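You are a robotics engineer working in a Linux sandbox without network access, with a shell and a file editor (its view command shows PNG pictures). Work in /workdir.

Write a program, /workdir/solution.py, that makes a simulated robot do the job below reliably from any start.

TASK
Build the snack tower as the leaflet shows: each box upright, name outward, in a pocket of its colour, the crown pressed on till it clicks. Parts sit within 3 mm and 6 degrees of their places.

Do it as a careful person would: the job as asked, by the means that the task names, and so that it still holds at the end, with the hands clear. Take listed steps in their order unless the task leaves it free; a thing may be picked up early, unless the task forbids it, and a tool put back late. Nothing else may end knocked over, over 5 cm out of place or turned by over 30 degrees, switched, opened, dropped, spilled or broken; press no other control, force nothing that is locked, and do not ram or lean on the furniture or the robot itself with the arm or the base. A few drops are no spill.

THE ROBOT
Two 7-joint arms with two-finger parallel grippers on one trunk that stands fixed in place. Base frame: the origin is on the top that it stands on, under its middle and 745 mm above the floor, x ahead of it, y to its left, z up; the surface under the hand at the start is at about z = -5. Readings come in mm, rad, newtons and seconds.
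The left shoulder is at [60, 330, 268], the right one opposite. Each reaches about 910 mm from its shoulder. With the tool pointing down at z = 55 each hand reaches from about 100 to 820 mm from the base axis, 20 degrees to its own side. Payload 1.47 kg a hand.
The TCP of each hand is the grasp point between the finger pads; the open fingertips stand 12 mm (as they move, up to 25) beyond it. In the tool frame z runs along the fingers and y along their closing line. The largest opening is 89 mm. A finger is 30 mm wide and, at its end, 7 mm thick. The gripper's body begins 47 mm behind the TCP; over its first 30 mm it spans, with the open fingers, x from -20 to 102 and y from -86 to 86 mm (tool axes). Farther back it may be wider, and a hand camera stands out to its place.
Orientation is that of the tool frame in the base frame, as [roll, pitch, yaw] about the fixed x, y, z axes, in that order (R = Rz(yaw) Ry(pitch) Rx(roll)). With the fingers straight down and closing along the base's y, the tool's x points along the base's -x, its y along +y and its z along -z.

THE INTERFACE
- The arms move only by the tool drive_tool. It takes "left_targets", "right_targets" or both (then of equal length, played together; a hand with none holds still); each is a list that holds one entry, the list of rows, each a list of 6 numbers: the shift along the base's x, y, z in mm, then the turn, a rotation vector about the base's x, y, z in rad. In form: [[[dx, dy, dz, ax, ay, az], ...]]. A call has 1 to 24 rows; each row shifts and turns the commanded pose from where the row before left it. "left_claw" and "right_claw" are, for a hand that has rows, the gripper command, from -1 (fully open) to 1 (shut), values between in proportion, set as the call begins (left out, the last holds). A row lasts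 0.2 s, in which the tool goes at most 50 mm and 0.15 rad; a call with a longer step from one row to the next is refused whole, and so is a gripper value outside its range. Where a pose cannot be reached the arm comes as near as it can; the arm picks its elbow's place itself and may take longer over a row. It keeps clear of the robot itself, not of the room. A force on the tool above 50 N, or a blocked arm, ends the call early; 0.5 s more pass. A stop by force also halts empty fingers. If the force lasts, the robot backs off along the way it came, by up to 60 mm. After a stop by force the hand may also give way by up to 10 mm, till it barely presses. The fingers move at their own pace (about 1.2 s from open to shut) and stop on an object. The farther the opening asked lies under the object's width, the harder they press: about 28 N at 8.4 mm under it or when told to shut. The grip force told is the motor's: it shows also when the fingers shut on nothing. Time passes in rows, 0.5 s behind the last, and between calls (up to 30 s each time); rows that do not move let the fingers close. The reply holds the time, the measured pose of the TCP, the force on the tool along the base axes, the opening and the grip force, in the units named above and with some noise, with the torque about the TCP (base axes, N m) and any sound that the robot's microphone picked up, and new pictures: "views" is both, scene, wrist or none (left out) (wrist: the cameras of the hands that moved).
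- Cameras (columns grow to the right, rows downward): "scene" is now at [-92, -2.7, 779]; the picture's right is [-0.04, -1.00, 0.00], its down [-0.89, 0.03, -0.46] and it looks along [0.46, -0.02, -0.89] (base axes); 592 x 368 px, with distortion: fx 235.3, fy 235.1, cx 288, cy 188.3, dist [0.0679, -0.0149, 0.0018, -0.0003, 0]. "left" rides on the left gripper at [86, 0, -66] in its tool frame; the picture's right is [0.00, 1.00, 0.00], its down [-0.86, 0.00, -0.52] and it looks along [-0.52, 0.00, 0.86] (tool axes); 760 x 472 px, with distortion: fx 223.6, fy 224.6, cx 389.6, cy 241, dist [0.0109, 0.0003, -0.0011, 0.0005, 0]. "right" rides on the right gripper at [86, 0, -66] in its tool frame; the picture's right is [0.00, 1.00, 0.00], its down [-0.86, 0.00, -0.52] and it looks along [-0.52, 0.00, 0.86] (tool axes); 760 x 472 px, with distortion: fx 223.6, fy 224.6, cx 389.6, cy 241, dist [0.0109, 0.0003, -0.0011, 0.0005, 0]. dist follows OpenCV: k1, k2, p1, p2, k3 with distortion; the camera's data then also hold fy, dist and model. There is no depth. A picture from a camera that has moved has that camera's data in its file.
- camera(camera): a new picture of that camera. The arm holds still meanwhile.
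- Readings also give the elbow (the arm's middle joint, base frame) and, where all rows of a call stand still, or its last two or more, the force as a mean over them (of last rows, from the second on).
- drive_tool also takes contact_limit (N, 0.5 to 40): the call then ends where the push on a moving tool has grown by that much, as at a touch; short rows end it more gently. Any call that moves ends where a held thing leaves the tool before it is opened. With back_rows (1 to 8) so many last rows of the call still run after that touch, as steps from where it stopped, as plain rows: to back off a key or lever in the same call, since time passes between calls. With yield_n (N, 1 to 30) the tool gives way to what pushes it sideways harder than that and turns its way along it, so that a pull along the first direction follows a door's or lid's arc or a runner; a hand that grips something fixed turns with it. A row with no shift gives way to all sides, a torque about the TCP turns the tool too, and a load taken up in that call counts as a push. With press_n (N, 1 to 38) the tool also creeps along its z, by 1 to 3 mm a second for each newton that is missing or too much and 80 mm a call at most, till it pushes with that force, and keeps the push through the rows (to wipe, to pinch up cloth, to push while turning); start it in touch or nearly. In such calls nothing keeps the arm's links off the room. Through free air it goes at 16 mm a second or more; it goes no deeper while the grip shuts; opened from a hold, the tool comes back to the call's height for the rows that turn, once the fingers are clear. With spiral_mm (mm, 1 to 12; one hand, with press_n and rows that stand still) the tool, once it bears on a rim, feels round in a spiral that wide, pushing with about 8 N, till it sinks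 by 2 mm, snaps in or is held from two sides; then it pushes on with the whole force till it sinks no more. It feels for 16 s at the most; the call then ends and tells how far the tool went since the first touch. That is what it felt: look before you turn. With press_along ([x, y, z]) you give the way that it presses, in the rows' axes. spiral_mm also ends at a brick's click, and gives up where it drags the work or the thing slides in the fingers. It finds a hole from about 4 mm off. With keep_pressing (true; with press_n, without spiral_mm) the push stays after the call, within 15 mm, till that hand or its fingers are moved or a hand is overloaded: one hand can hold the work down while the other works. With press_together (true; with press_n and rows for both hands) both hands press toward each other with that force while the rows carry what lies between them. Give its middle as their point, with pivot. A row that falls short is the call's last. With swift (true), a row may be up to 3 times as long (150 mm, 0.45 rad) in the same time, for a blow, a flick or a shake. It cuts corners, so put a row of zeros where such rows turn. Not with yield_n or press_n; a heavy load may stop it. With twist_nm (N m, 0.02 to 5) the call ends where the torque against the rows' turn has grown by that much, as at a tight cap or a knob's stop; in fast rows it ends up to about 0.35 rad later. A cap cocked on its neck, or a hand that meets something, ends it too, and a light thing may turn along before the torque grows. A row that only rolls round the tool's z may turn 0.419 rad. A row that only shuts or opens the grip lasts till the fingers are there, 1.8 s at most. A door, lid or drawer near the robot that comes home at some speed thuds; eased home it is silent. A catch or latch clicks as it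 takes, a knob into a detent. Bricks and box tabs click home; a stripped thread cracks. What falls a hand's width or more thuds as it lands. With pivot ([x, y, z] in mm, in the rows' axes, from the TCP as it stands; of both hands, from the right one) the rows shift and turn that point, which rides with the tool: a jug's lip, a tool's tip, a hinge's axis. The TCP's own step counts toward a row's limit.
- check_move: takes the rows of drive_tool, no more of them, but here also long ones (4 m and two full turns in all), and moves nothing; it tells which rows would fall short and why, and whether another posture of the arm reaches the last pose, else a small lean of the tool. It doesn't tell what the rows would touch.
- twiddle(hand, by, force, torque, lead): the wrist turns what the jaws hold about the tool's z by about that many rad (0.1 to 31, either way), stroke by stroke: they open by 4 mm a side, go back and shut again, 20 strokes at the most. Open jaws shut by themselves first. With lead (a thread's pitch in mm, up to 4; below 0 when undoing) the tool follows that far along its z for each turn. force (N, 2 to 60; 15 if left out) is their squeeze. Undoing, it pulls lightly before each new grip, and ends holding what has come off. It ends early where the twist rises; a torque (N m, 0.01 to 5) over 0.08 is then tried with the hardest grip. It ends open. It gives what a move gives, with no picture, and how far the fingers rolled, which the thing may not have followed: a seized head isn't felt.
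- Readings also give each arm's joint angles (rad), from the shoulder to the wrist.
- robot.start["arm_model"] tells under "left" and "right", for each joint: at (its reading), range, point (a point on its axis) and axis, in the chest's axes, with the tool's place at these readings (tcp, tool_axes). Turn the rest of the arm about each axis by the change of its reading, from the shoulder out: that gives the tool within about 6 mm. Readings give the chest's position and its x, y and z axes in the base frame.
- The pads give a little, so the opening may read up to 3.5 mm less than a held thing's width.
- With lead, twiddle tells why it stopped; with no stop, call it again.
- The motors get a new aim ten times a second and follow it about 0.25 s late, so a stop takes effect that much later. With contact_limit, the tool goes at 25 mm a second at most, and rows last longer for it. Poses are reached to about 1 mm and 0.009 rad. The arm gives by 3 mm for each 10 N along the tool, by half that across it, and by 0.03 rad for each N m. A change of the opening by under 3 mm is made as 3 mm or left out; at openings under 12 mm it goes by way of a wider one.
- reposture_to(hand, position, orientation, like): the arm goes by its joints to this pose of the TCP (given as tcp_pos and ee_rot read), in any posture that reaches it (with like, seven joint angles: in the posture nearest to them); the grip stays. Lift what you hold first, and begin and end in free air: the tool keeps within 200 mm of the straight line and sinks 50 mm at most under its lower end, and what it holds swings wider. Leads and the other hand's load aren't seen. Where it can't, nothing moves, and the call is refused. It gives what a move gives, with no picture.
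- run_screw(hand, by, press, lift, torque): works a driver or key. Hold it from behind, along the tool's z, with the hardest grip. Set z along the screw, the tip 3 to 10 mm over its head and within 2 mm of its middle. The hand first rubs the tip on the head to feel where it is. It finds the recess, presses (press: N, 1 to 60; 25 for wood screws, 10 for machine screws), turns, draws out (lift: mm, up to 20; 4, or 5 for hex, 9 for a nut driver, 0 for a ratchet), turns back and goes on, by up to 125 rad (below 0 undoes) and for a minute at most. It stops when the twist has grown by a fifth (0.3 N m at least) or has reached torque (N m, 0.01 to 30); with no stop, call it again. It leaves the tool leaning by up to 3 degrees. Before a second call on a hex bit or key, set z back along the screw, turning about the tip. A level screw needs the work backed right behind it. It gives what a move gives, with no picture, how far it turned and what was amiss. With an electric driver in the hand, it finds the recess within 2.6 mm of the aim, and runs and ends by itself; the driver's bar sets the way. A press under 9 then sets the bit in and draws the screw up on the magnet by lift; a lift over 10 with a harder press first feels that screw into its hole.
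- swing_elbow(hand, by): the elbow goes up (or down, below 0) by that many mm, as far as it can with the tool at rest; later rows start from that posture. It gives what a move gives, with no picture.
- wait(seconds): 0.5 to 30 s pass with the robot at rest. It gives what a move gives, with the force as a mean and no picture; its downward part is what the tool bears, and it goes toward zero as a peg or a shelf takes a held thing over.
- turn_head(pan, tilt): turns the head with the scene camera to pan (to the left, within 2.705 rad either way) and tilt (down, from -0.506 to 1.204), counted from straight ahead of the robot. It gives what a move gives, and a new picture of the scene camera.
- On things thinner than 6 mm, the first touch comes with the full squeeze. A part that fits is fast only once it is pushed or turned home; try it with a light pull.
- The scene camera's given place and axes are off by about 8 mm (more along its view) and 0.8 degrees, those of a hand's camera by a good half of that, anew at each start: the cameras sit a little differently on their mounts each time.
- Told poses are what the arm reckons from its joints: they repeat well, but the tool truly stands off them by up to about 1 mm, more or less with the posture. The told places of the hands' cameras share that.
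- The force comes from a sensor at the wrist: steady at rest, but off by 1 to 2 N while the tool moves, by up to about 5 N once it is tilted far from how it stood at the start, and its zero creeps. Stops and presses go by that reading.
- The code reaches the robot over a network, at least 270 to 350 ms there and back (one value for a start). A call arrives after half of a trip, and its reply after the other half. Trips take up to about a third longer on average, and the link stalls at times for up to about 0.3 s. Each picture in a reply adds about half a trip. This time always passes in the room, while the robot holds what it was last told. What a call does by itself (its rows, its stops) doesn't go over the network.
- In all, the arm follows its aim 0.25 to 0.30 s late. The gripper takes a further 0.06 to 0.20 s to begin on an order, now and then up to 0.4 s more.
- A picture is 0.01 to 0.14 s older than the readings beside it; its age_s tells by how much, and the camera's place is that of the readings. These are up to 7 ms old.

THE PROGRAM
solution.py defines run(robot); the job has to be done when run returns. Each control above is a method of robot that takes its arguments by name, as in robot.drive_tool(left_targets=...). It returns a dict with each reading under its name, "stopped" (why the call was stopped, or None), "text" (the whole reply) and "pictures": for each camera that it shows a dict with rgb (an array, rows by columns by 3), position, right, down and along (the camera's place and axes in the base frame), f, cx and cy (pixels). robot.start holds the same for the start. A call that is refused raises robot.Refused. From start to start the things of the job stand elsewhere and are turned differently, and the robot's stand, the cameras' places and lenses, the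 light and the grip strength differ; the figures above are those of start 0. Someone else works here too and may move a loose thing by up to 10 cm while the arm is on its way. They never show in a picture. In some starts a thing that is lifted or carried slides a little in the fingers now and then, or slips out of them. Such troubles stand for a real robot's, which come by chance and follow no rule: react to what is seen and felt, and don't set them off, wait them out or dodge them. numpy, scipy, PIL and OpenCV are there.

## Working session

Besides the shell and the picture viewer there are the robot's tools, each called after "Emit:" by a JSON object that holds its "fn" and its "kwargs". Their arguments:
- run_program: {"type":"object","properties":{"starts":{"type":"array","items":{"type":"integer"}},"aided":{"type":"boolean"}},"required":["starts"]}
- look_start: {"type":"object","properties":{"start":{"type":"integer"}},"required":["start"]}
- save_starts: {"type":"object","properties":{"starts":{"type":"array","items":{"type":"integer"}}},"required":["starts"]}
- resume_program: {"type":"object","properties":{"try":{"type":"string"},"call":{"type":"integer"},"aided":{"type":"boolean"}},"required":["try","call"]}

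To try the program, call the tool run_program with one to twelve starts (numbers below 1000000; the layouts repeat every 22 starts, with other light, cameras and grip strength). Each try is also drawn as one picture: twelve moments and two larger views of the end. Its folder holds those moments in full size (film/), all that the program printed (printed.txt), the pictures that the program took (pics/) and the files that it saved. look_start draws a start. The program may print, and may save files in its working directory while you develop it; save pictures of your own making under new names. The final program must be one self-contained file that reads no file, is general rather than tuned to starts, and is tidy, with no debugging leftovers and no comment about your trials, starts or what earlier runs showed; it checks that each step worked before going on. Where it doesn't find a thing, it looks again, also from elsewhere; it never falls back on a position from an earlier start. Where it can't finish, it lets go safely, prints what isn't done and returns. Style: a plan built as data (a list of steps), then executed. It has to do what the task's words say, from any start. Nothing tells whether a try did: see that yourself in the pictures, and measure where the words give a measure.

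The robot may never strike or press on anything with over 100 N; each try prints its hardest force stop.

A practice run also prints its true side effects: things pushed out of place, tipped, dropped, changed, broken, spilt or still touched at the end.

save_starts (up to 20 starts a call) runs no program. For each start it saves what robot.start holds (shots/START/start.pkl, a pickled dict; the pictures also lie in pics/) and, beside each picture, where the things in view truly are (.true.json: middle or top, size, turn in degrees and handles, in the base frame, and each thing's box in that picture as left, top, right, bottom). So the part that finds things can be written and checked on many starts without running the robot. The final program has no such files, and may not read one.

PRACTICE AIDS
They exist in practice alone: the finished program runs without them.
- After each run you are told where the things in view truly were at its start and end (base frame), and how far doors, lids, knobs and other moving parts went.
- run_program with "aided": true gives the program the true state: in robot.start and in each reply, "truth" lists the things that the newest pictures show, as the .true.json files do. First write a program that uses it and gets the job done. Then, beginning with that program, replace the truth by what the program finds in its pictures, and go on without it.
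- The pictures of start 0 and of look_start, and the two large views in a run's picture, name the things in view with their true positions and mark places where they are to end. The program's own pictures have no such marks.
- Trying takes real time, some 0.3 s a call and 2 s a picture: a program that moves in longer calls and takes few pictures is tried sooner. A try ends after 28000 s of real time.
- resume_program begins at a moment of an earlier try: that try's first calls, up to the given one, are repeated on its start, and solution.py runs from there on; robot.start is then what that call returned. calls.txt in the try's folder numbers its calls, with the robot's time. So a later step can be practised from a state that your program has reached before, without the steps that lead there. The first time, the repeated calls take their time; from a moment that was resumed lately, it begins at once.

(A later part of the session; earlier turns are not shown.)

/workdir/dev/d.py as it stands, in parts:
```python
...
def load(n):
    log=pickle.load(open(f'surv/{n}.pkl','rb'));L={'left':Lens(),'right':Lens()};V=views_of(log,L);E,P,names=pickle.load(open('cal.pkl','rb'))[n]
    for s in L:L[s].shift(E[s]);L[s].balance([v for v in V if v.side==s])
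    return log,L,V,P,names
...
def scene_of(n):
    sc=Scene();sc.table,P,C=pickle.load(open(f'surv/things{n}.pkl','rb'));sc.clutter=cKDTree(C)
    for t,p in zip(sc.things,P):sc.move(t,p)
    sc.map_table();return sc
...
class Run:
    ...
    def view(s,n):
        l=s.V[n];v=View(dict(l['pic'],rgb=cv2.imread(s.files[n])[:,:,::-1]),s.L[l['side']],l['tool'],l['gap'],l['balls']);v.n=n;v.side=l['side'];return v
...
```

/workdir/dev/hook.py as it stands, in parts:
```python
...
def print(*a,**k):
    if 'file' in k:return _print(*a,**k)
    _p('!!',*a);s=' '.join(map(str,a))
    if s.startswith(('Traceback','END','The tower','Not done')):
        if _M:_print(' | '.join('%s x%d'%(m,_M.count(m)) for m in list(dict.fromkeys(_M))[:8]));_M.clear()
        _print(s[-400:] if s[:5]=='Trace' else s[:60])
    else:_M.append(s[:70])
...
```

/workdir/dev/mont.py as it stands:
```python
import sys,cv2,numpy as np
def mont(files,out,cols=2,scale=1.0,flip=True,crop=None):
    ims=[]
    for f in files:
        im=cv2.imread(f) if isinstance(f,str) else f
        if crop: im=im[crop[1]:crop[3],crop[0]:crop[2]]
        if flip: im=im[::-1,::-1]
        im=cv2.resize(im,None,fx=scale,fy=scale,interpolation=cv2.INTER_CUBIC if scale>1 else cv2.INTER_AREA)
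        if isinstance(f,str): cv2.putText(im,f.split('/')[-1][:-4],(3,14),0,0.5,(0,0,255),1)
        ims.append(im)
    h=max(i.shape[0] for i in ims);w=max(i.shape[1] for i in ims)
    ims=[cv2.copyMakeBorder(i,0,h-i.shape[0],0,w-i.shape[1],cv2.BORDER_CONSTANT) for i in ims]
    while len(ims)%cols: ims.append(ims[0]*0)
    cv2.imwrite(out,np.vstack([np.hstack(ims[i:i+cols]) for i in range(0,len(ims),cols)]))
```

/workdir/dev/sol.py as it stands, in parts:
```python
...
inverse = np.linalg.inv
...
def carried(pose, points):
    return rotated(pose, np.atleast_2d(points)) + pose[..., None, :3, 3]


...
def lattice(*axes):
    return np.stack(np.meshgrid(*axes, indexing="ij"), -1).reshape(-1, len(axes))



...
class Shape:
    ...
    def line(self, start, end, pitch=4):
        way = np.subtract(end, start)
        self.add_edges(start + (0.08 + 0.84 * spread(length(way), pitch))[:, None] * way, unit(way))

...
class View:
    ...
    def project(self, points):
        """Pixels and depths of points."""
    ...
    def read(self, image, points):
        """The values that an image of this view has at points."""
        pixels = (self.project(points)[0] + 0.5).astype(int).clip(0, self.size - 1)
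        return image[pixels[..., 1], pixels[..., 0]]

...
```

View /tmp/a.png

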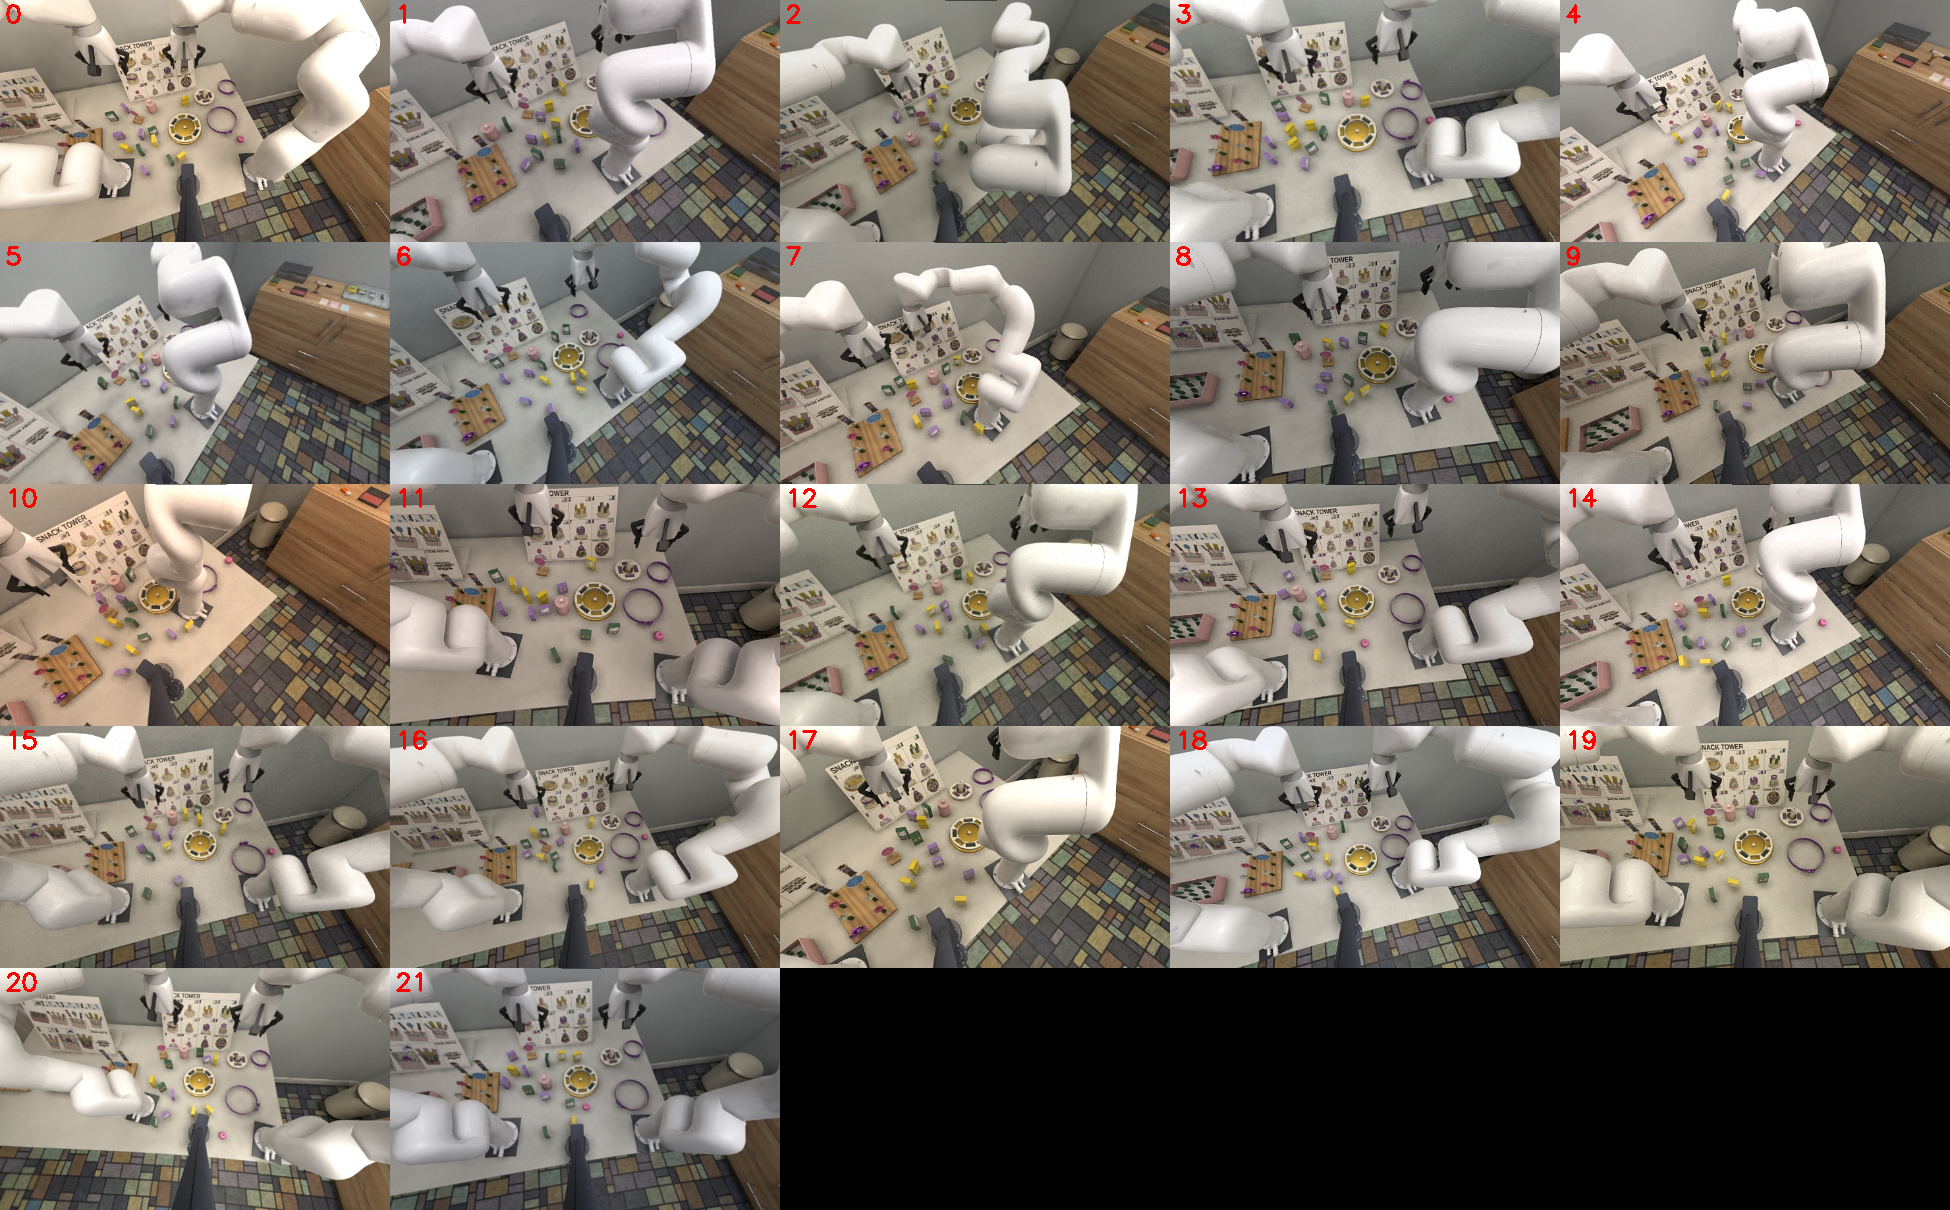

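```bash
cd /workdir/dev && cat > t43.py <<'E'
from d import *
# median ortho picture of the table from the survey views: near edge of table -> yaw
out=[]
for n in range(22):
    log,L,V,P,names=load(n);sc=scene_of(n)
    G=lattice(np.arange(900,-300,-5.),np.arange(900,-1100,-5.),[sc.table])
    st=[]
    for v in V[::2]:
        uv,z=v.project(G)[:2];uv=uv.reshape(240,400,2).astype(np.float32)
        im=cv2.remap(v.rgb.astype(np.float32),uv,None,cv2.INTER_LINEAR);ok=(v.read(v.labels,G)!=UNSEEN).reshape(240,400)
        im[~ok]=np.nan;st.append(im)
    im=np.nan_to_num(np.nanmedian(st,0)).astype(np.uint8)[:,:,::-1].copy()
    for x in (560,700):cv2.line(im,(0,(900-x)//5),(400,(900-x)//5),(0,0,255),1)
    cv2.putText(im,str(n),(5,22),0,.7,(0,255,255),2);out.append(im)
out+=[out[0]*0]*3
cv2.imwrite('/tmp/a.png',np.vstack([np.hstack(out[i:i+5]) for i in range(0,25,5)]))
E
OMP_NUM_THREADS=1 python t43.py 2>&1 | grep -v -i warn | tail -3
```

```text
  im=np.nan_to_num(np.nanmedian(st,0)).astype(np.uint8)[:,:,::-1].copy()
```

View /tmp/a.png

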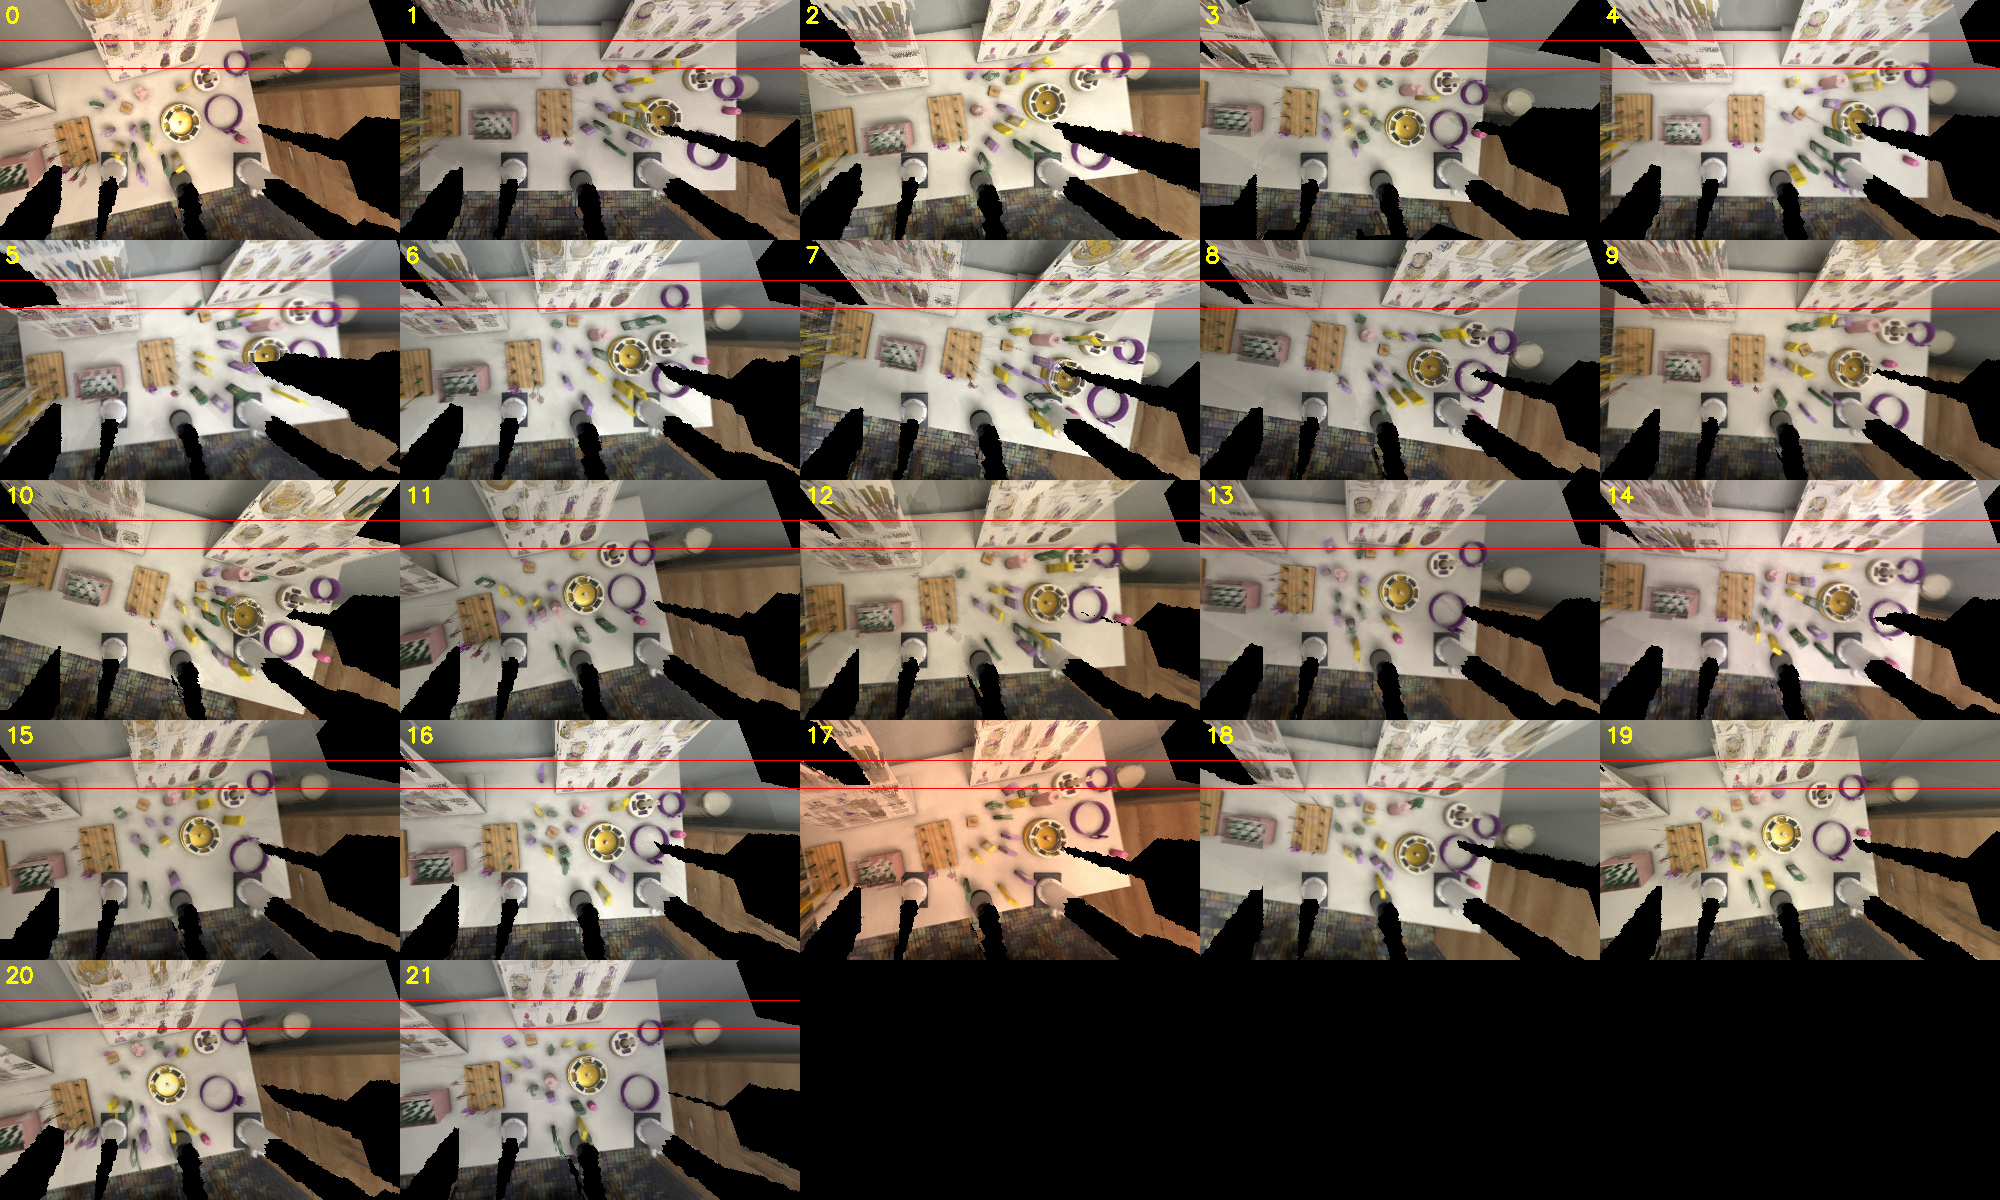

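```bash
cd /workdir; for s in 4 8; do echo == $s; awk '/STEP.*fit small hoop/{f=1} f{print; n++} n>34{exit}' runs/022_start$s/trace.txt | cut -c1-150; done; echo == 12;  awk '/STEP.*fit small hoop/{f=1} f{print; n++} n>24{exit}' runs/022_start12/trace.txt | cut -c1-170
```

```text
== 4
STEP call 405 t875 fit small hoop
MOVE call 405 t875 small hoop right 0 c3 w40 g0 lean 0/0 [ 528.1 -672.6   -4.2] [ 304.5 -350.5  107.5]
   track small hoop [110] OK m1.36 q0.31 s1.18 w2835 n221 [ -1.1  -0.8  -0.3   0.    0.  -61.5]
!! fit small hoop: the small hoop stands otherwise than it did
MOVE call 410 t885 small hoop right 0 c3 w40 g0 lean 0/0 [ 528.2 -671.2   -3.9] [ 304.5 -350.5  107.5]
   track small hoop [111] OK m1.59 q0.68 s1.18 w2810 n221 [ 0.3 -0.1  0.1  0.  -0.   3. ]
   track small hoop [112] OK m1.64 q1.05 s1.01 w7314 n149 [-0.4 -0.1 -0.6  0.  -0.  -1.5]
   feel (5,) False [-0.6  0.3  0.4 -0.  -0.2 -0.1] [-0.1 -0.1  0.1]
   held gap 36.3 F 6.5 [-0.  0.  0.  0.  0.  0.]
   track small hoop [113] OK m1.32 q0.59 s0.97 w13152 n111 [ 1.9 -0.4 -1.3 -0.3  0.4 -0.4]
   track tier [113] OK m1.63 q1.03 s1.01 w5502 n413 [ 0.4 -0.4  0.2 -0.  -0.  -0.4] off [-0.2  0.4 -1.  -0.1 -0.2  0.4]
   feel (5,) False [ 0.5 -0.1  0.2 -0.1  0.  -0.1] [-0.3  0.2 -0.1]
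   track small hoop [114] OK m1.33 q0.56 s1.00 w12586 n111 [ 1.9 -0.4 -1.1 -0.4  0.3 -0.4]
   track tier [114] OK m1.65 q1.04 s1.03 w11733 n425 [ 0.3  0.1 -0.2  0.   0.   0.2] off [-0.1  0.7 -0.8 -0.1 -0.2  0.1]
   feel (1.2, 3) False [ 0.3 -0.2  0.1  0.   0.1 -0.1] [-0.2 -0.1  0.4]
   feel (2, 3) False [ 0.4 -0.5 -0.2  0.4 -0.3 -0.1] [-0.2  0.1 -0.1]
   track small hoop [115] OK m1.55 q1.21 s0.83 w16561 n89 [  6.1  -0.7 -19.5   0.7  14.   -0.2]
   track small hoop [116] OK m1.56 q1.17 s0.86 w17230 n103 [  6.2  -1.3 -20.2  -0.   14.6  -0.9]
   track tier [116] OK m1.55 q1.00 s0.95 w11411 n424 [-0.1 -0.1  0.4  0.   0.   0.9] off [-0.1  0.6 -1.2 -0.1 -0.2 -0.8]
   feel (1.2, 3) False [ 0.3 -0.3  0.3  0.4  0.1  0.3] [-0.1  0.3  0.4]
   feel (2, 3) False [ 0.  -0.3 -0.1 -0.2  0.1 -0.2] [-0.2  0.3  0.3]
   track small hoop [117] OK m1.48 q1.10 s0.82 w16843 n71 [ 0.8  0.6 -6.6  0.2  5.3  0.4]
   track small hoop [118] OK m1.47 q1.18 s0.76 w18439 n100 [ 0.4  0.3 -6.3 -0.   5.7  0.2]
   track tier [118] OK m1.44 q0.90 s0.91 w12590 n422 [-0.4  0.4  0.5 -0.1  0.  -0.4] off [ 0.3  0.1 -1.5 -0.1 -0.2 -0.3]
   feel (1.2, 3) False [ 0.4 -0.5 -0.5 -0.2 -0.1 -0.1] [ 0.   0.2 -0.1]
   feel (2, 3) False [ 0.1 -0.8 -0.7 -0.1 -0.1  0. ] [-0.2  0.2  0.3]
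   track small hoop [119] OK m1.44 q1.15 s0.75 w16446 n62 [ 0.3 -1.1 -7.1  0.4  4.5 -0.8]
   track small hoop [120] OK m1.34 q1.20 s0.62 w19575 n101 [-0.9 -0.6 -7.8  0.3  6.5 -0.5]
   track tier [120] OK m1.46 q0.90 s0.92 w14041 n418 [-0.1 -0.2 -0.8 -0.  -0.  -0.1] off [ 0.1  0.2 -0.8 -0.1 -0.2 -0.3]
   feel (1.2, 3) False [ 0.2 -0.5  0.7  0.2  0.   0.2] [0.1 0.1 0.2]
   feel (2, 3) False [ 0.5 -0.3  0.1 -0.  -0.2 -0.3] [-0.1  0.2  0.5]
   track small hoop [121] OK m1.36 q1.17 s0.65 w18863 n67 [ -0.5  -1.  -10.6   0.3   7.9  -0.8]
   track small hoop [122] OK m1.37 q1.19 s0.66 w22613 n98 [-2.7 -1.1 -9.2  0.2  8.5 -0.9]
   track tier [122] OK m1.40 q0.98 s0.81 w14260 n344 [ 0.1 -0.1 -0.3  0.1 -0.   0.3] off [ 0.1  0.4 -0.6 -0.1 -0.2 -0.6]
   feel (1.2, 3) False [ 0.2 -0.2  0.2  0.   0.1 -0. ] [-0.3 -0.2  1.2]
== 8
STEP call 428 t941 fit small hoop
MOVE call 428 t941 small hoop right 0 c5 w40 g0 lean 0/0 [ 398.5 -589.6   -1. ] [ 268.1 -222.3  110.4]
   track small hoop [115] OK m1.61 q0.76 s1.16 w2761 n221 [-0.4 -0.4  0.6  0.  -0.   1.5]
   track small hoop [116] OK m1.57 q0.96 s0.99 w7485 n160 [ 0.2 -0.2 -0.2  0.  -0.  -3. ]
   feel (5,) False [-0.9  0.2 -0.6 -0.1  0.   0.1] [ 0.3  0.1 -0.4]
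   held gap 37.2 F 8.3 [ 0.8  0.  -0.3  0.   0.   0. ]
   track small hoop [117] OK m1.35 q0.64 s0.97 w12614 n115 [ 0.6 -0.1  0.2 -0.1 -1.3 -0.1]
   track tier [117] OK m1.59 q0.97 s1.01 w5366 n410 [-0.2 -0.1  0.4  0.  -0.  -0.1] off [-0.6 -0.3 -1.3  0.2  0.2  3.1]
   feel (5,) False [-0.2 -0.1  0.2 -0.3 -0.1 -0.1] [ 0.1  0.  -0.6]
   track small hoop [118] OK m1.34 q0.59 s0.98 w12566 n115 [-0.  -0.  -0.4 -0.1 -0.9 -0. ]
   track tier [118] OK m1.62 q1.08 s0.97 w12070 n433 [ 0.1 -0.  -0.6 -0.   0.  -0.1] off [-0.6 -0.4 -0.7  0.2  0.2  3.1]
   feel (1.2, 3) False [ 0.6 -0.2  0.2 -0.3 -0.  -0. ] [ 0.2 -0.1  0. ]
   feel (2, 3) False [ 0.1 -0.3  0.6  0.1 -0.1  0. ] [ 0.  -0.1  0. ]
   track small hoop [119] OK m1.19 q0.73 s0.74 w15459 n89 [  5.9  -0.2 -21.4  -1.8  15.5  -1.1]
   track small hoop [120] OK m1.16 q0.61 s0.79 w16463 n107 [  4.2  -1.  -21.9  -1.2  17.2  -1.4]
   track tier [120] OK m1.53 q1.06 s0.89 w11828 n434 [ 0.2 -0.3  0.6  0.   0.   0.8] off [-0.2 -0.5 -1.2  0.2  0.2  2.3]
   feel (1.2, 3) False [-0.2 -0.7  0.6  0.2  0.   0.3] [ 0.1 -0.1  0. ]
   feel (2, 3) False [-0.1 -0.8  0.5  0.1  0.  -0.2] [ 0.  -0.1 -0.2]
   track small hoop [121] OK m1.08 q0.87 s0.56 w19927 n86 [  2.1   0.5 -24.2   2.4  15.9   1. ]
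   track small hoop [122] OK m1.09 q0.88 s0.56 w20868 n101 [ -0.5  -0.7 -23.2   1.2  16.7  -0.4]
   track tier [122] OK m1.36 q1.01 s0.76 w14543 n431 [ 0.1  0.3  0.  -0.1 -0.  -0.2] off [-0.5 -0.6 -1.3  0.2  0.2  2.6]
   feel (1.2, 3) False [ 0.4 -0.6  0.3  0.2 -0.1 -0.2] [ 0.3 -0.2  0.3]
   feel (2, 3) False [ 0.4 -1.   0.3 -0.1  0.  -0.1] [0.  0.3 0.5]
   track small hoop [123] OK m1.62 q1.26 s0.86 w14526 n58 [ -2.6  -1.1 -13.6   0.6  11.8  -1. ]
   track small hoop [124] OK m1.33 q1.27 s0.56 w19112 n97 [ -2.8  -2.6 -10.    0.    8.9  -2. ]
   track tier [124] OK m1.29 q1.01 s0.69 w17139 n350 [ 0.2  0.  -0.7 -0.1  0.  -0.2] off [-0.6 -1.1 -0.8  0.2  0.2  2.8]
   feel (1.2, 3) False [-0.2  0.1  0.8 -0.1 -0.   0.3] [ 0.   0.3 -0.1]
   feel (2, 3) True [0.  0.3 2.4 0.1 0.1 0. ] [-0.4  0.   1. ]
   track small hoop [125] OK m1.37 q1.02 s0.75 w12780 n54 [ -4.1  -1.8 -10.    0.1  10.2  -1.5]
   track small hoop [126] OK m1.33 q1.30 s0.55 w19367 n90 [-4.1  0.  -5.   0.1  6.4 -0. ]
   track tier [126] OK m1.26 q0.98 s0.67 w17250 n306 [ 0.1  0.   0.2  0.1 -0.   0.1] off [-0.6 -1.1 -1.1  0.2  0.2  2.6]
   feel (1.2, 3) False [ 0.2 -0.1  0.5  0.5  0.3  0.1] [-0.3 -0.3  1.8]
   feel (2, 3) False [-0.3 -0.1  0.6 -0.1  0.1 -0.1] [-0.9 -0.4  1.9]
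   track small hoop [127] OK m1.20 q0.83 s0.70 w4130 n3 [0. 0. 0. 0. 0. 0.]
   feel (2, 4) True [ 0.2  0.1 33.4 -0.2 -0.1 -0.1] [-0.2  0.   0. ]
== 12
STEP call 456 t1046 fit small hoop
MOVE call 456 t1046 small hoop right 0 c3 w40 g0 lean 0/0 [ 527.8 -611.2   -5.5] [ 295.4 -306.9  106.5]
   track small hoop [121] OK m1.44 q0.63 s1.06 w2810 n221 [-0.5  0.1  0.3 -0.  -0.  -1.5]
   track small hoop [122] OK m1.49 q0.80 s1.01 w7874 n168 [ 0.3  0.2 -0.4  0.   0.   0. ]
   feel (5,) False [-0.6  0.1 -0.  -0.  -0.1 -0.1] [-0.5  0.2 -0.7]
   held gap 36.4 F 8.8 [0.6 0.  0.2 0.  0.  0. ]
   track small hoop [123] OK m1.33 q0.64 s0.95 w13409 n120 [ 0.6 -0.5 -0.2 -0.1 -0.9 -0.4]
   track tier [123] OK m1.59 q0.99 s1.00 w5728 n449 [ 0.  -0.1 -0.3  0.   0.   0. ] off [-0.1 -0.1 -0.4  0.2 -0.1 -0.7]
   feel (5,) False [ 0.3 -0.4 -0.8  0.1 -0.  -0.3] [-0.6  0.4 -0.9]
   track small hoop [124] OK m1.37 q0.62 s1.00 w13636 n120 [ 0.7 -0.3 -0.2 -0.1 -0.7 -0.3]
   track tier [124] OK m1.65 q1.10 s0.99 w12572 n463 [0.3 0.1 0.1 0.  0.  0. ] off [ 0.   0.2 -0.6  0.2 -0.1 -0.8]
   feel (1.2, 3) False [ 0.1 -0.4 -0.   0.1 -0.1  0.2] [-0.5  0.6 -0.4]
   feel (2, 3) False [-0.4 -0.5 -0.2  0.1 -0.   0.2] [-0.5  0.3 -0.8]
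   track small hoop [125] OK m1.44 q1.03 s0.82 w14514 n91 [  4.   -0.5 -10.5   0.5   7.5  -0.3]
   track small hoop [126] OK m1.52 q1.06 s0.89 w15874 n112 [  3.9  -0.4 -10.8   0.8   7.8  -0. ]
   track tier [126] OK m1.48 q1.05 s0.85 w12181 n462 [ 0.1  0.1  0.9 -0.  -0.   0.4] off [ 0.1  0.3 -1.4  0.2 -0.1 -1.1]
   feel (1.2, 3) False [-0.1 -0.6 -0.6 -0.1  0.1 -0. ] [-0.4  0.  -0.9]
   feel (2, 3) False [-0.  -0.6 -0.8  0.3 -0.2  0. ] [-0.6  0.3 -0.9]
   track small hoop [127] OK m1.64 q0.97 s1.06 w13056 n74 [-0.8  0.1 -2.1  0.8  3.1  0.2]
   track small hoop [128] OK m1.56 q1.02 s0.95 w16528 n112 [-0.8 -0.  -2.4  0.7  3.2  0.1]
   track tier [128] OK m1.50 q1.07 s0.86 w13962 n434 [-0.  -0.1 -0.6 -0.1  0.  -0.7] off [ 0.   0.3 -0.8  0.2 -0.1 -0.5]
   feel (1.2, 3) False [-0.1 -0.3 -0.4 -0.2  0.  -0.1] [-0.3  0.3 -0.9]
   feel (2, 3) False [-0.  -0.6 -0.9 -0.2  0.  -0.1] [-0.5  0.3 -1.1]
   track small hoop [129] OK m1.68 q0.95 s1.11 w12426 n76 [-0.4 -0.1  0.1  0.5  0.5  0. ]
   feel (2, 4) True [ 0.1 -0.2  4.2  0.3 -0.1  0.4] [-0.1  0.1  0.6]
```

```bash
cd /workdir/dev && for s in 2 5 14 18; do echo == $s;  awk '/STEP.*fit small hoop/{f=1} /STEP.*centre small/{exit} f&&/track small|held/{print}' ../runs/022_start$s/trace.txt | cut -c1-130; done; cat > t44.py <<'E'
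from d import *
ims=[]
for r,ns in (('022_start4',(114,115)),('022_start8',(118,119))):
    R=Run(r)
    for n in ns:
        v=R.view(n);im=v.rgb[::-1,::-1,::-1][60:400,190:550];im=cv2.resize(im,None,fx=2.2,fy=2.2,interpolation=cv2.INTER_CUBIC);ims.append(im)
mont(ims,'/tmp/a.png',2,flip=False)
E
OMP_NUM_THREADS=1 python t44.py
```

```text
== 2
   track small hoop [112] OK m1.32 q0.31 s1.14 w3084 n221 [ -1.6  -0.1  -0.5   0.   -0.2 -69. ]
   track small hoop [113] OK m1.53 q0.64 s1.15 w3084 n221 [ 0.1 -0.3  0.3  0.   0.   0. ]
   track small hoop [114] OK m1.52 q0.95 s0.95 w8151 n129 [-0.1 -0.  -0.3  0.  -0.  -1.5]
   held gap 35.6 F 6.6 [ 0.   0.  -0.3  0.   0.   0. ]
   track small hoop [115] OK m1.23 q0.47 s0.95 w14417 n106 [ 0.9  0.5 -0.2  0.  -0.6  0.5]
   track small hoop [116] OK m1.19 q0.41 s0.94 w14243 n106 [ 0.7  0.1 -0.2  0.2 -0.3  0.1]
   track small hoop [117] OK m1.65 q1.09 s1.00 w15152 n81 [  3.8  -0.2 -12.1   0.5   9.3  -0. ]
   track small hoop [118] OK m1.56 q1.11 s0.90 w17114 n99 [  3.9  -0.4 -12.7   0.4   9.6  -0.2]
   track small hoop [119] OK m1.76 q1.05 s1.13 w12494 n63 [-0.6  0.3  0.4  0.7  0.8  0.3]
== 5
   track small hoop [115] OK m1.31 q0.33 s1.12 w2937 n221 [ -0.5  -0.3   0.3   0.2  -0.1 -76.5]
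   track small hoop [116] OK m1.39 q0.59 s1.04 w2882 n221 [-0.1  0.   0.2 -0.   0.   1.5]
   track small hoop [117] OK m1.59 q1.01 s0.98 w7851 n143 [ 0.2  0.  -0.3  0.   0.   0. ]
   held gap 36.0 F 6.7 [0.5 0.  0.3 0.  0.  0. ]
   track small hoop [118] OK m1.14 q0.42 s0.89 w14045 n112 [ 0.2 -0.1 -1.1  0.  -0.2 -0. ]
   track small hoop [119] OK m1.18 q0.43 s0.92 w13468 n112 [ 0.6 -0.2 -1.1  0.1 -0.3 -0.2]
   track small hoop [120] OK m1.62 q1.05 s1.00 w15732 n90 [  2.1  -0.7 -15.5   0.6  14.2  -0.2]
   track small hoop [121] OK m1.25 q0.96 s0.67 w17381 n101 [  5.7  -1.4 -17.7   0.1  11.6  -1.1]
   track small hoop [122] OK m1.42 q1.12 s0.75 w15456 n63 [ 0.5  0.8 -4.6  0.2  3.7  0.6]
   track small hoop [123] OK m1.35 q1.01 s0.75 w18576 n99 [ 0.4 -0.2 -5.8  0.3  4.6 -0.1]
   track small hoop [124] OK m1.44 q1.09 s0.79 w12422 n62 [-0.5  0.8  1.   0.2 -0.3  0.6]
== 14
   track small hoop [108] OK m1.40 q0.58 s1.05 w2633 n221 [-0.3 -0.4 -0.5 -0.   0.   1.5]
   track small hoop [109] OK m1.57 q0.92 s1.02 w6730 n162 [ 0.2 -0.2 -0.6  0.   0.   0. ]
   held gap 36.7 F 8.2 [ 0.4  0.  -0.1  0.   0.   0. ]
   track small hoop [110] OK m1.33 q0.61 s0.96 w10954 n117 [ 0.3 -0.6  0.7 -0.1 -1.3 -0.5]
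   track small hoop [111] OK m1.30 q0.52 s0.99 w11414 n117 [ 0.3 -0.9  1.2 -0.1 -1.8 -0.7]
   track small hoop [112] OK m1.37 q1.15 s0.69 w11341 n92 [ 1.8 -0.6 -7.1  0.2  5.  -0.4]
   track small hoop [113] OK m1.50 q1.03 s0.88 w13078 n109 [  3.3  -0.4 -10.9   0.3   7.3  -0.2]
   track small hoop [114] OK m1.63 q0.99 s1.03 w11511 n75 [-0.9 -0.1 -0.4  0.5  1.8  0. ]
== 18
   track small hoop [123] OK m1.56 q0.63 s1.18 w2869 n221 [ 0.3  0.   0.4 -0.   0.  -1.5]
   track small hoop [124] OK m1.54 q0.89 s1.00 w8096 n164 [ 0.1 -0.2 -0.2  0.  -0.   1.5]
   held gap 36.0 F 6.1 [ 0.1  0.  -0.   0.   0.   0. ]
   track small hoop [125] OK m1.36 q0.62 s0.99 w14226 n125 [ 0.1 -0.1 -0.7 -0.3  0.1 -0.2]
   track small hoop [126] OK m1.35 q0.57 s1.00 w14252 n125 [-0.2 -0.4  0.2 -0.2 -0.3 -0.4]
   track small hoop [127] OK m1.25 q0.70 s0.83 w14393 n86 [ 3.  -1.1 -9.4  0.2  6.5 -0.9]
   track small hoop [128] OK m1.26 q0.71 s0.83 w15893 n115 [ 2.8 -1.2 -9.1  0.3  6.1 -0.9]
   track small hoop [129] OK m1.61 q0.96 s1.04 w13293 n78 [-0.5  0.2 -2.8  0.8  4.   0.3]
   track small hoop [130] OK m1.57 q1.01 s0.96 w15201 n115 [-0.5 -0.  -2.8  0.8  3.9  0.1]
   track small hoop [131] OK m1.41 q1.08 s0.76 w15738 n86 [ 0.9 -0.8 -8.5  0.2  6.8 -0.6]
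   track small hoop [132] OK m1.49 q1.15 s0.80 w18047 n111 [  1.3   0.2 -10.    0.7   7.4   0.3]
   track small hoop [133] OK m1.53 q1.08 s0.88 w11918 n69 [-0.3  0.8 -1.  -0.   1.7  0.6]
```

View /tmp/a.png

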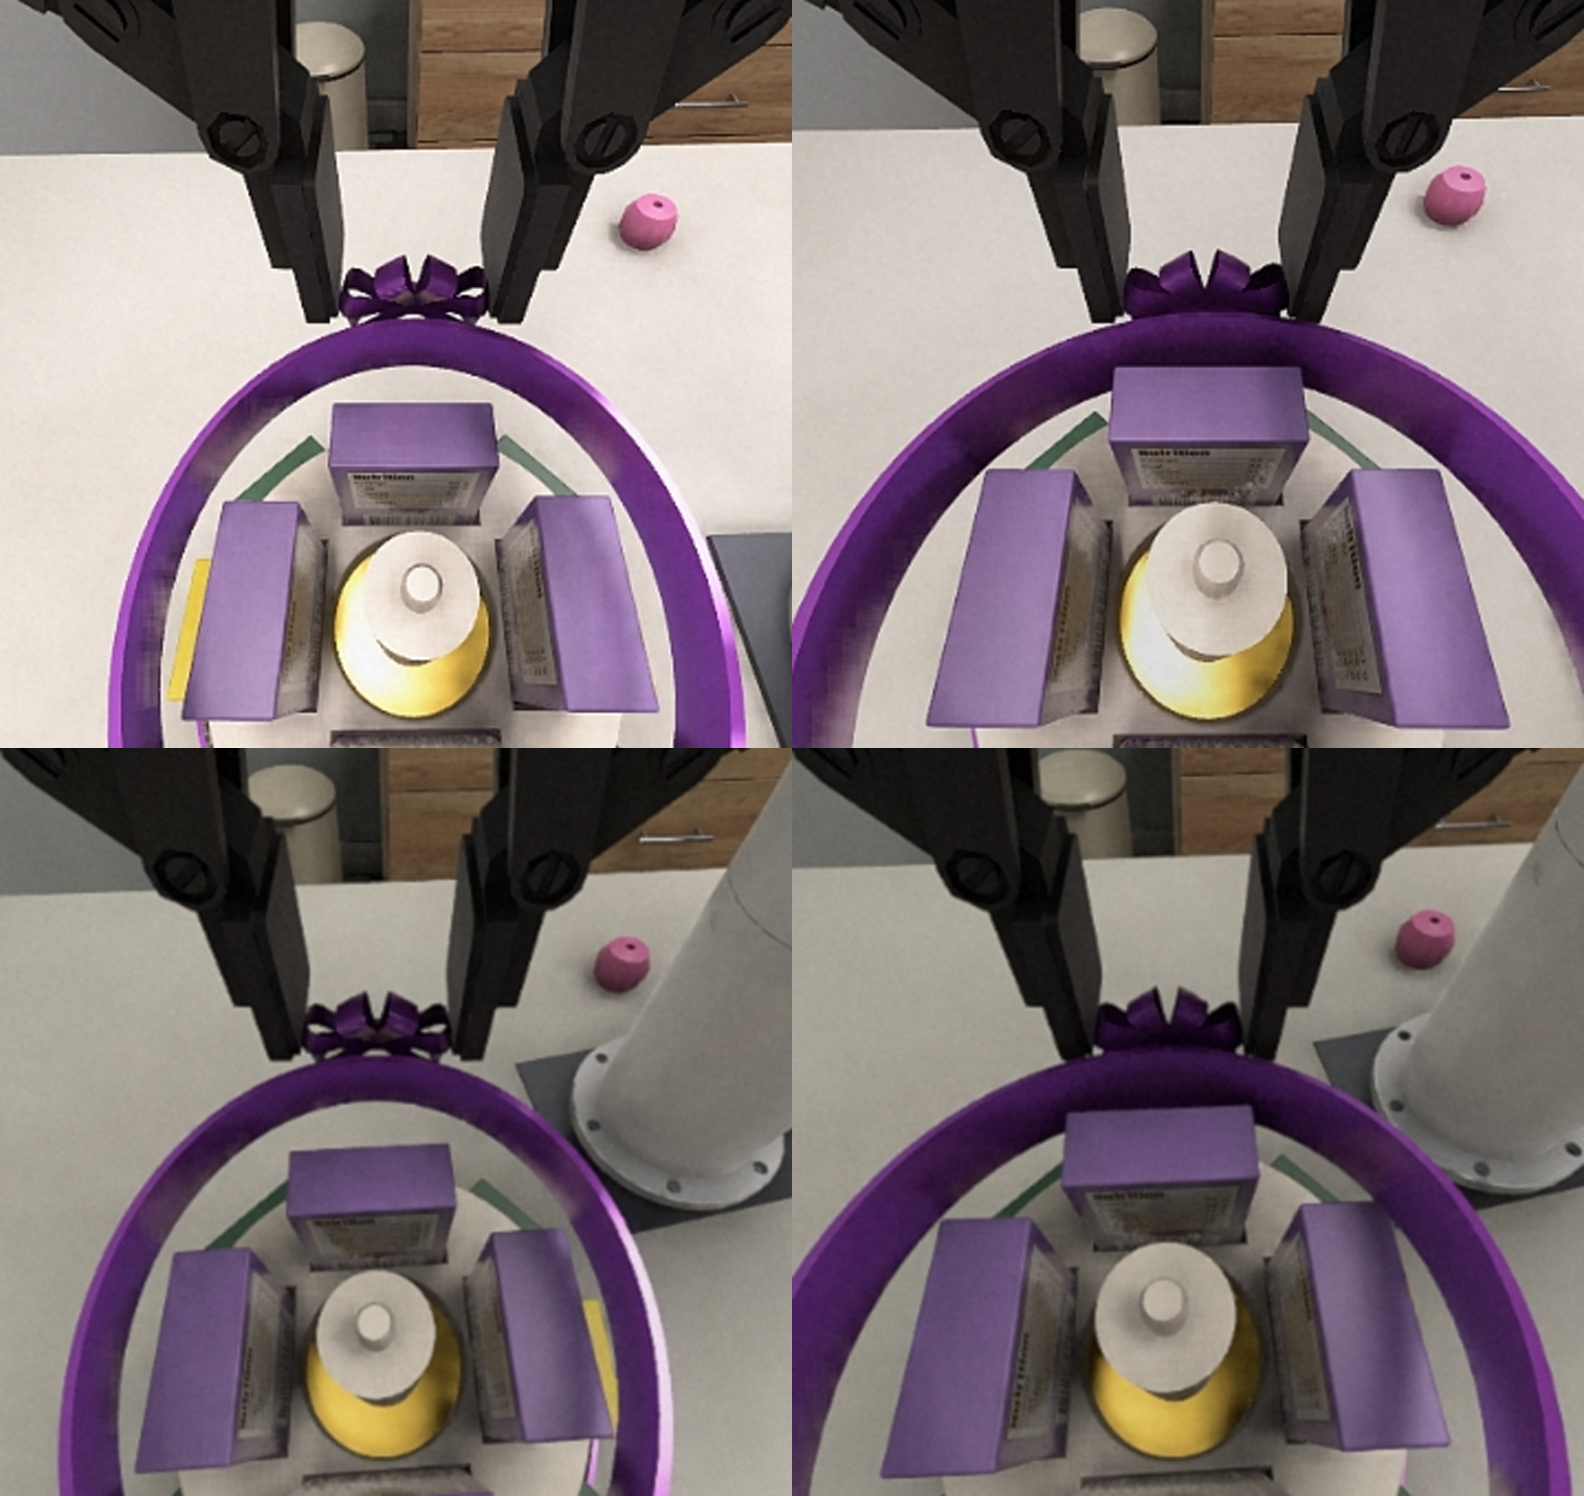

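```bash
cd /workdir/dev && grep -n "def hoop_shape" -A22 ../src/20_shapes.py; grep -n "def narrowed" -A10 ../src/20_shapes.py; grep -n "def play_in_hand" -A14 ../src/*.py; cat > t44.py <<'E'
from d import *
for r,ns in (('022_start4',(112,113,114,115,116)),('022_start8',(116,117,118,119,120)),('022_start12',(122,123,124,125,128,129)),('022_start2',(114,115,116,117,118,119))):
    R=Run(r)
    for n in ns:
        l=R.V[n];T=l['tool'];print(r,n,'gap',l['gap'],len(l['truth']))
        for t in l['truth']:
            if 'small' in t['name'] or 'upper' in t['name']:
                print('   ',t['name'],carried(inverse(T),[t['centre']])[0].round(1),{k:v for k,v in t.items() if k not in('name','centre','box','boxes','handles')})
E
OMP_NUM_THREADS=1 python t44.py | cut -c1-230
```

```text
210:def hoop_shape(radius, top, bow):
211-    """A band with a fan of loops, the bow, which reaches so far from its knot."""
212-    shape, inner = Shape(), radius - 2
213-    shape.lathe([(radius, 0.5), (radius, top), (inner, top), (inner, 0.5)], VIOLET)
214-    for ring in ((radius, top, 1, 0.4), (inner, top, -1, 0.4), (radius, 0.5, -1), (inner, 0.5, 1)):
215-        shape.circle(*ring)
216-    shape.rounds.append((radius - 1, 2, top, True))
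217-    for half, low, high in ((0.95, 0.3, 1.05), (0.55, 1.05, 1.35)):
218-        shape.block((-half * bow, -radius - 11, low * bow), (half * bow, -radius - 2, high * bow),
219-                    VIOLET, edged=False)
220-    return shape
221-
222-
223-def crown_shape():
224-    shape = Shape()
225-    shape.lathe([(5, 0), (14, 0)], MAGENTA)
226-    shape.lathe([(14, 0), (17.5, 6), (19.3, 14), (18, 22), (14, 28.6), (3.2, 30.7)], MAGENTA)
227-    for ring in ((3.2, 30.7), (14, 28.6)):
228-        shape.circle(*ring)
229-    shape.rounds += [(18, 5, 22, False), (14, 0, 28.6, False)]
230-    return shape
231-
232-
97:    def narrowed(self, share):
98-        """The shape with its edges drawn together along x."""
99-        shape = copy(self)
100-        shape.edges, shape.rounds = self.edges * np.r_[share, np.ones(11)], []
101-        return shape
102-
103-    def hides(self, points, eye, grown):
104-        """Which points the solids, grown by so much, hide from the eye (all in own frame)."""
105-        rays = eye - points + 1e-7
106-        hidden = np.zeros(len(points), bool)
107-        for low, high in self.blocks:
../src/30_views.py:217:def play_in_hand(tool, pose, swivel):
../src/30_views.py-218-    """The freedom of a thing between the fingers, where it may also swivel by some degrees."""
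../src/30_views.py-219-    axes, lever = tool[:3, :3].T, pose[:3, 3] - carried(tool, 15 * Z)
../src/30_views.py-220-    twists = np.r_[np.c_[axes, 0 * axes], np.c_[np.cross(axes, lever), axes] * DEG]
../src/30_views.py-221-    return twists * np.array([1.2, 0.1 * swivel, 1.5, 0.3 * swivel, 3, swivel])[:, None]
022_start4 112 gap 62.0 16
    upper tier [-170.7 -309.8  -58.2] {'size': [122.0, 122.0, 82.0], 'yaw': 88.0, 'tilt': 0, 'foot_top_z': [88.0, 170.0]}
022_start4 113 gap 36.0 16
    upper tier [ 71.2  -0.6 132.6] {'size': [122.0, 122.0, 82.0], 'yaw': 88.0, 'tilt': 0, 'foot_top_z': [88.0, 170.0]}
022_start4 114 gap 36.0 16
    upper tier [71.  -0.9 71.5] {'size': [122.0, 122.0, 82.0], 'yaw': 88.0, 'tilt': 0, 'foot_top_z': [88.0, 170.0]}
022_start4 115 gap 39.6 16
    upper tier [70.7 -1.1 51.8] {'size': [122.0, 122.0, 82.0], 'yaw': 88.0, 'tilt': 0, 'foot_top_z': [88.0, 170.0]}
022_start4 116 gap 39.6 16
    upper tier [70.9 -0.  71.3] {'size': [122.0, 122.0, 82.0], 'yaw': 88.0, 'tilt': 0, 'foot_top_z': [88.0, 170.0]}
022_start8 116 gap 61.5 16
    upper tier [-142.7 -327.   -59.4] {'size': [122.0, 122.0, 82.0], 'yaw': -10.0, 'tilt': 0, 'foot_top_z': [92.0, 174.0]}
022_start8 117 gap 36.3 16
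    upper tier [ 69.7   0.2 132. ] {'size': [122.0, 122.0, 82.0], 'yaw': -10.0, 'tilt': 0, 'foot_top_z': [92.0, 174.0]}
022_start8 118 gap 36.0 16
    upper tier [71.3 -0.5 69.9] {'size': [122.0, 122.0, 82.0], 'yaw': -10.0, 'tilt': 0, 'foot_top_z': [92.0, 174.0]}
022_start8 119 gap 36.0 16
    upper tier [70.8 -0.4 51.2] {'size': [122.0, 122.0, 82.0], 'yaw': -10.0, 'tilt': 0, 'foot_top_z': [92.0, 174.0]}
022_start8 120 gap 36.0 16
    upper tier [71.4  0.3 70.2] {'size': [122.0, 122.0, 82.0], 'yaw': -10.0, 'tilt': 0, 'foot_top_z': [92.0, 174.0]}
022_start12 122 gap 61.5 16
    upper tier [ -97.5 -344.2  -61.4] {'size': [122.0, 122.0, 82.0], 'yaw': -87.0, 'tilt': 0, 'foot_top_z': [88.0, 170.0]}
022_start12 123 gap 36.0 16
    upper tier [ 70.2  -0.  131.3] {'size': [122.0, 122.0, 82.0], 'yaw': -87.0, 'tilt': 0, 'foot_top_z': [88.0, 170.0]}
022_start12 124 gap 36.0 16
    upper tier [70.  -0.6 70.3] {'size': [122.0, 122.0, 82.0], 'yaw': -87.0, 'tilt': 0, 'foot_top_z': [88.0, 170.0]}
022_start12 125 gap 38.4 16
    upper tier [69.7 -0.6 50.6] {'size': [122.0, 122.0, 82.0], 'yaw': -87.0, 'tilt': 0, 'foot_top_z': [88.0, 170.0]}
022_start12 128 gap 38.1 16
    upper tier [77.5 -1.8 58.5] {'size': [122.0, 122.0, 82.0], 'yaw': -87.0, 'tilt': 0, 'foot_top_z': [88.0, 170.0]}
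022_start12 129 gap 38.1 16
    upper tier [73.1 -1.3 37.1] {'size': [122.0, 122.0, 82.0], 'yaw': -87.0, 'tilt': 0, 'foot_top_z': [88.0, 170.0]}
022_start2 114 gap 61.6 16
    upper tier [ -93.6 -363.6  -60.4] {'size': [122.0, 122.0, 82.0], 'yaw': -162.0, 'tilt': 0, 'foot_top_z': [88.0, 170.0]}
022_start2 115 gap 35.3 16
    upper tier [ 68.7  -0.2 130.6] {'size': [122.0, 122.0, 82.0], 'yaw': -162.0, 'tilt': 0, 'foot_top_z': [88.0, 170.0]}
022_start2 116 gap 35.3 16
    upper tier [68.8 -0.6 69.6] {'size': [122.0, 122.0, 82.0], 'yaw': -162.0, 'tilt': 0, 'foot_top_z': [88.0, 170.0]}
022_start2 117 gap 38.9 16
    upper tier [69.  -0.2 49.8] {'size': [122.0, 122.0, 82.0], 'yaw': -162.0, 'tilt': 0, 'foot_top_z': [88.0, 170.0]}
022_start2 118 gap 38.5 16
    upper tier [69.2  0.3 69.8] {'size': [122.0, 122.0, 82.0], 'yaw': -162.0, 'tilt': 0, 'foot_top_z': [88.0, 170.0]}
022_start2 119 gap 38.5 16
    upper tier [73.8 -1.  36.8] {'size': [122.0, 122.0, 82.0], 'yaw': -161.0, 'tilt': 0, 'foot_top_z': [88.0, 170.0]}
```

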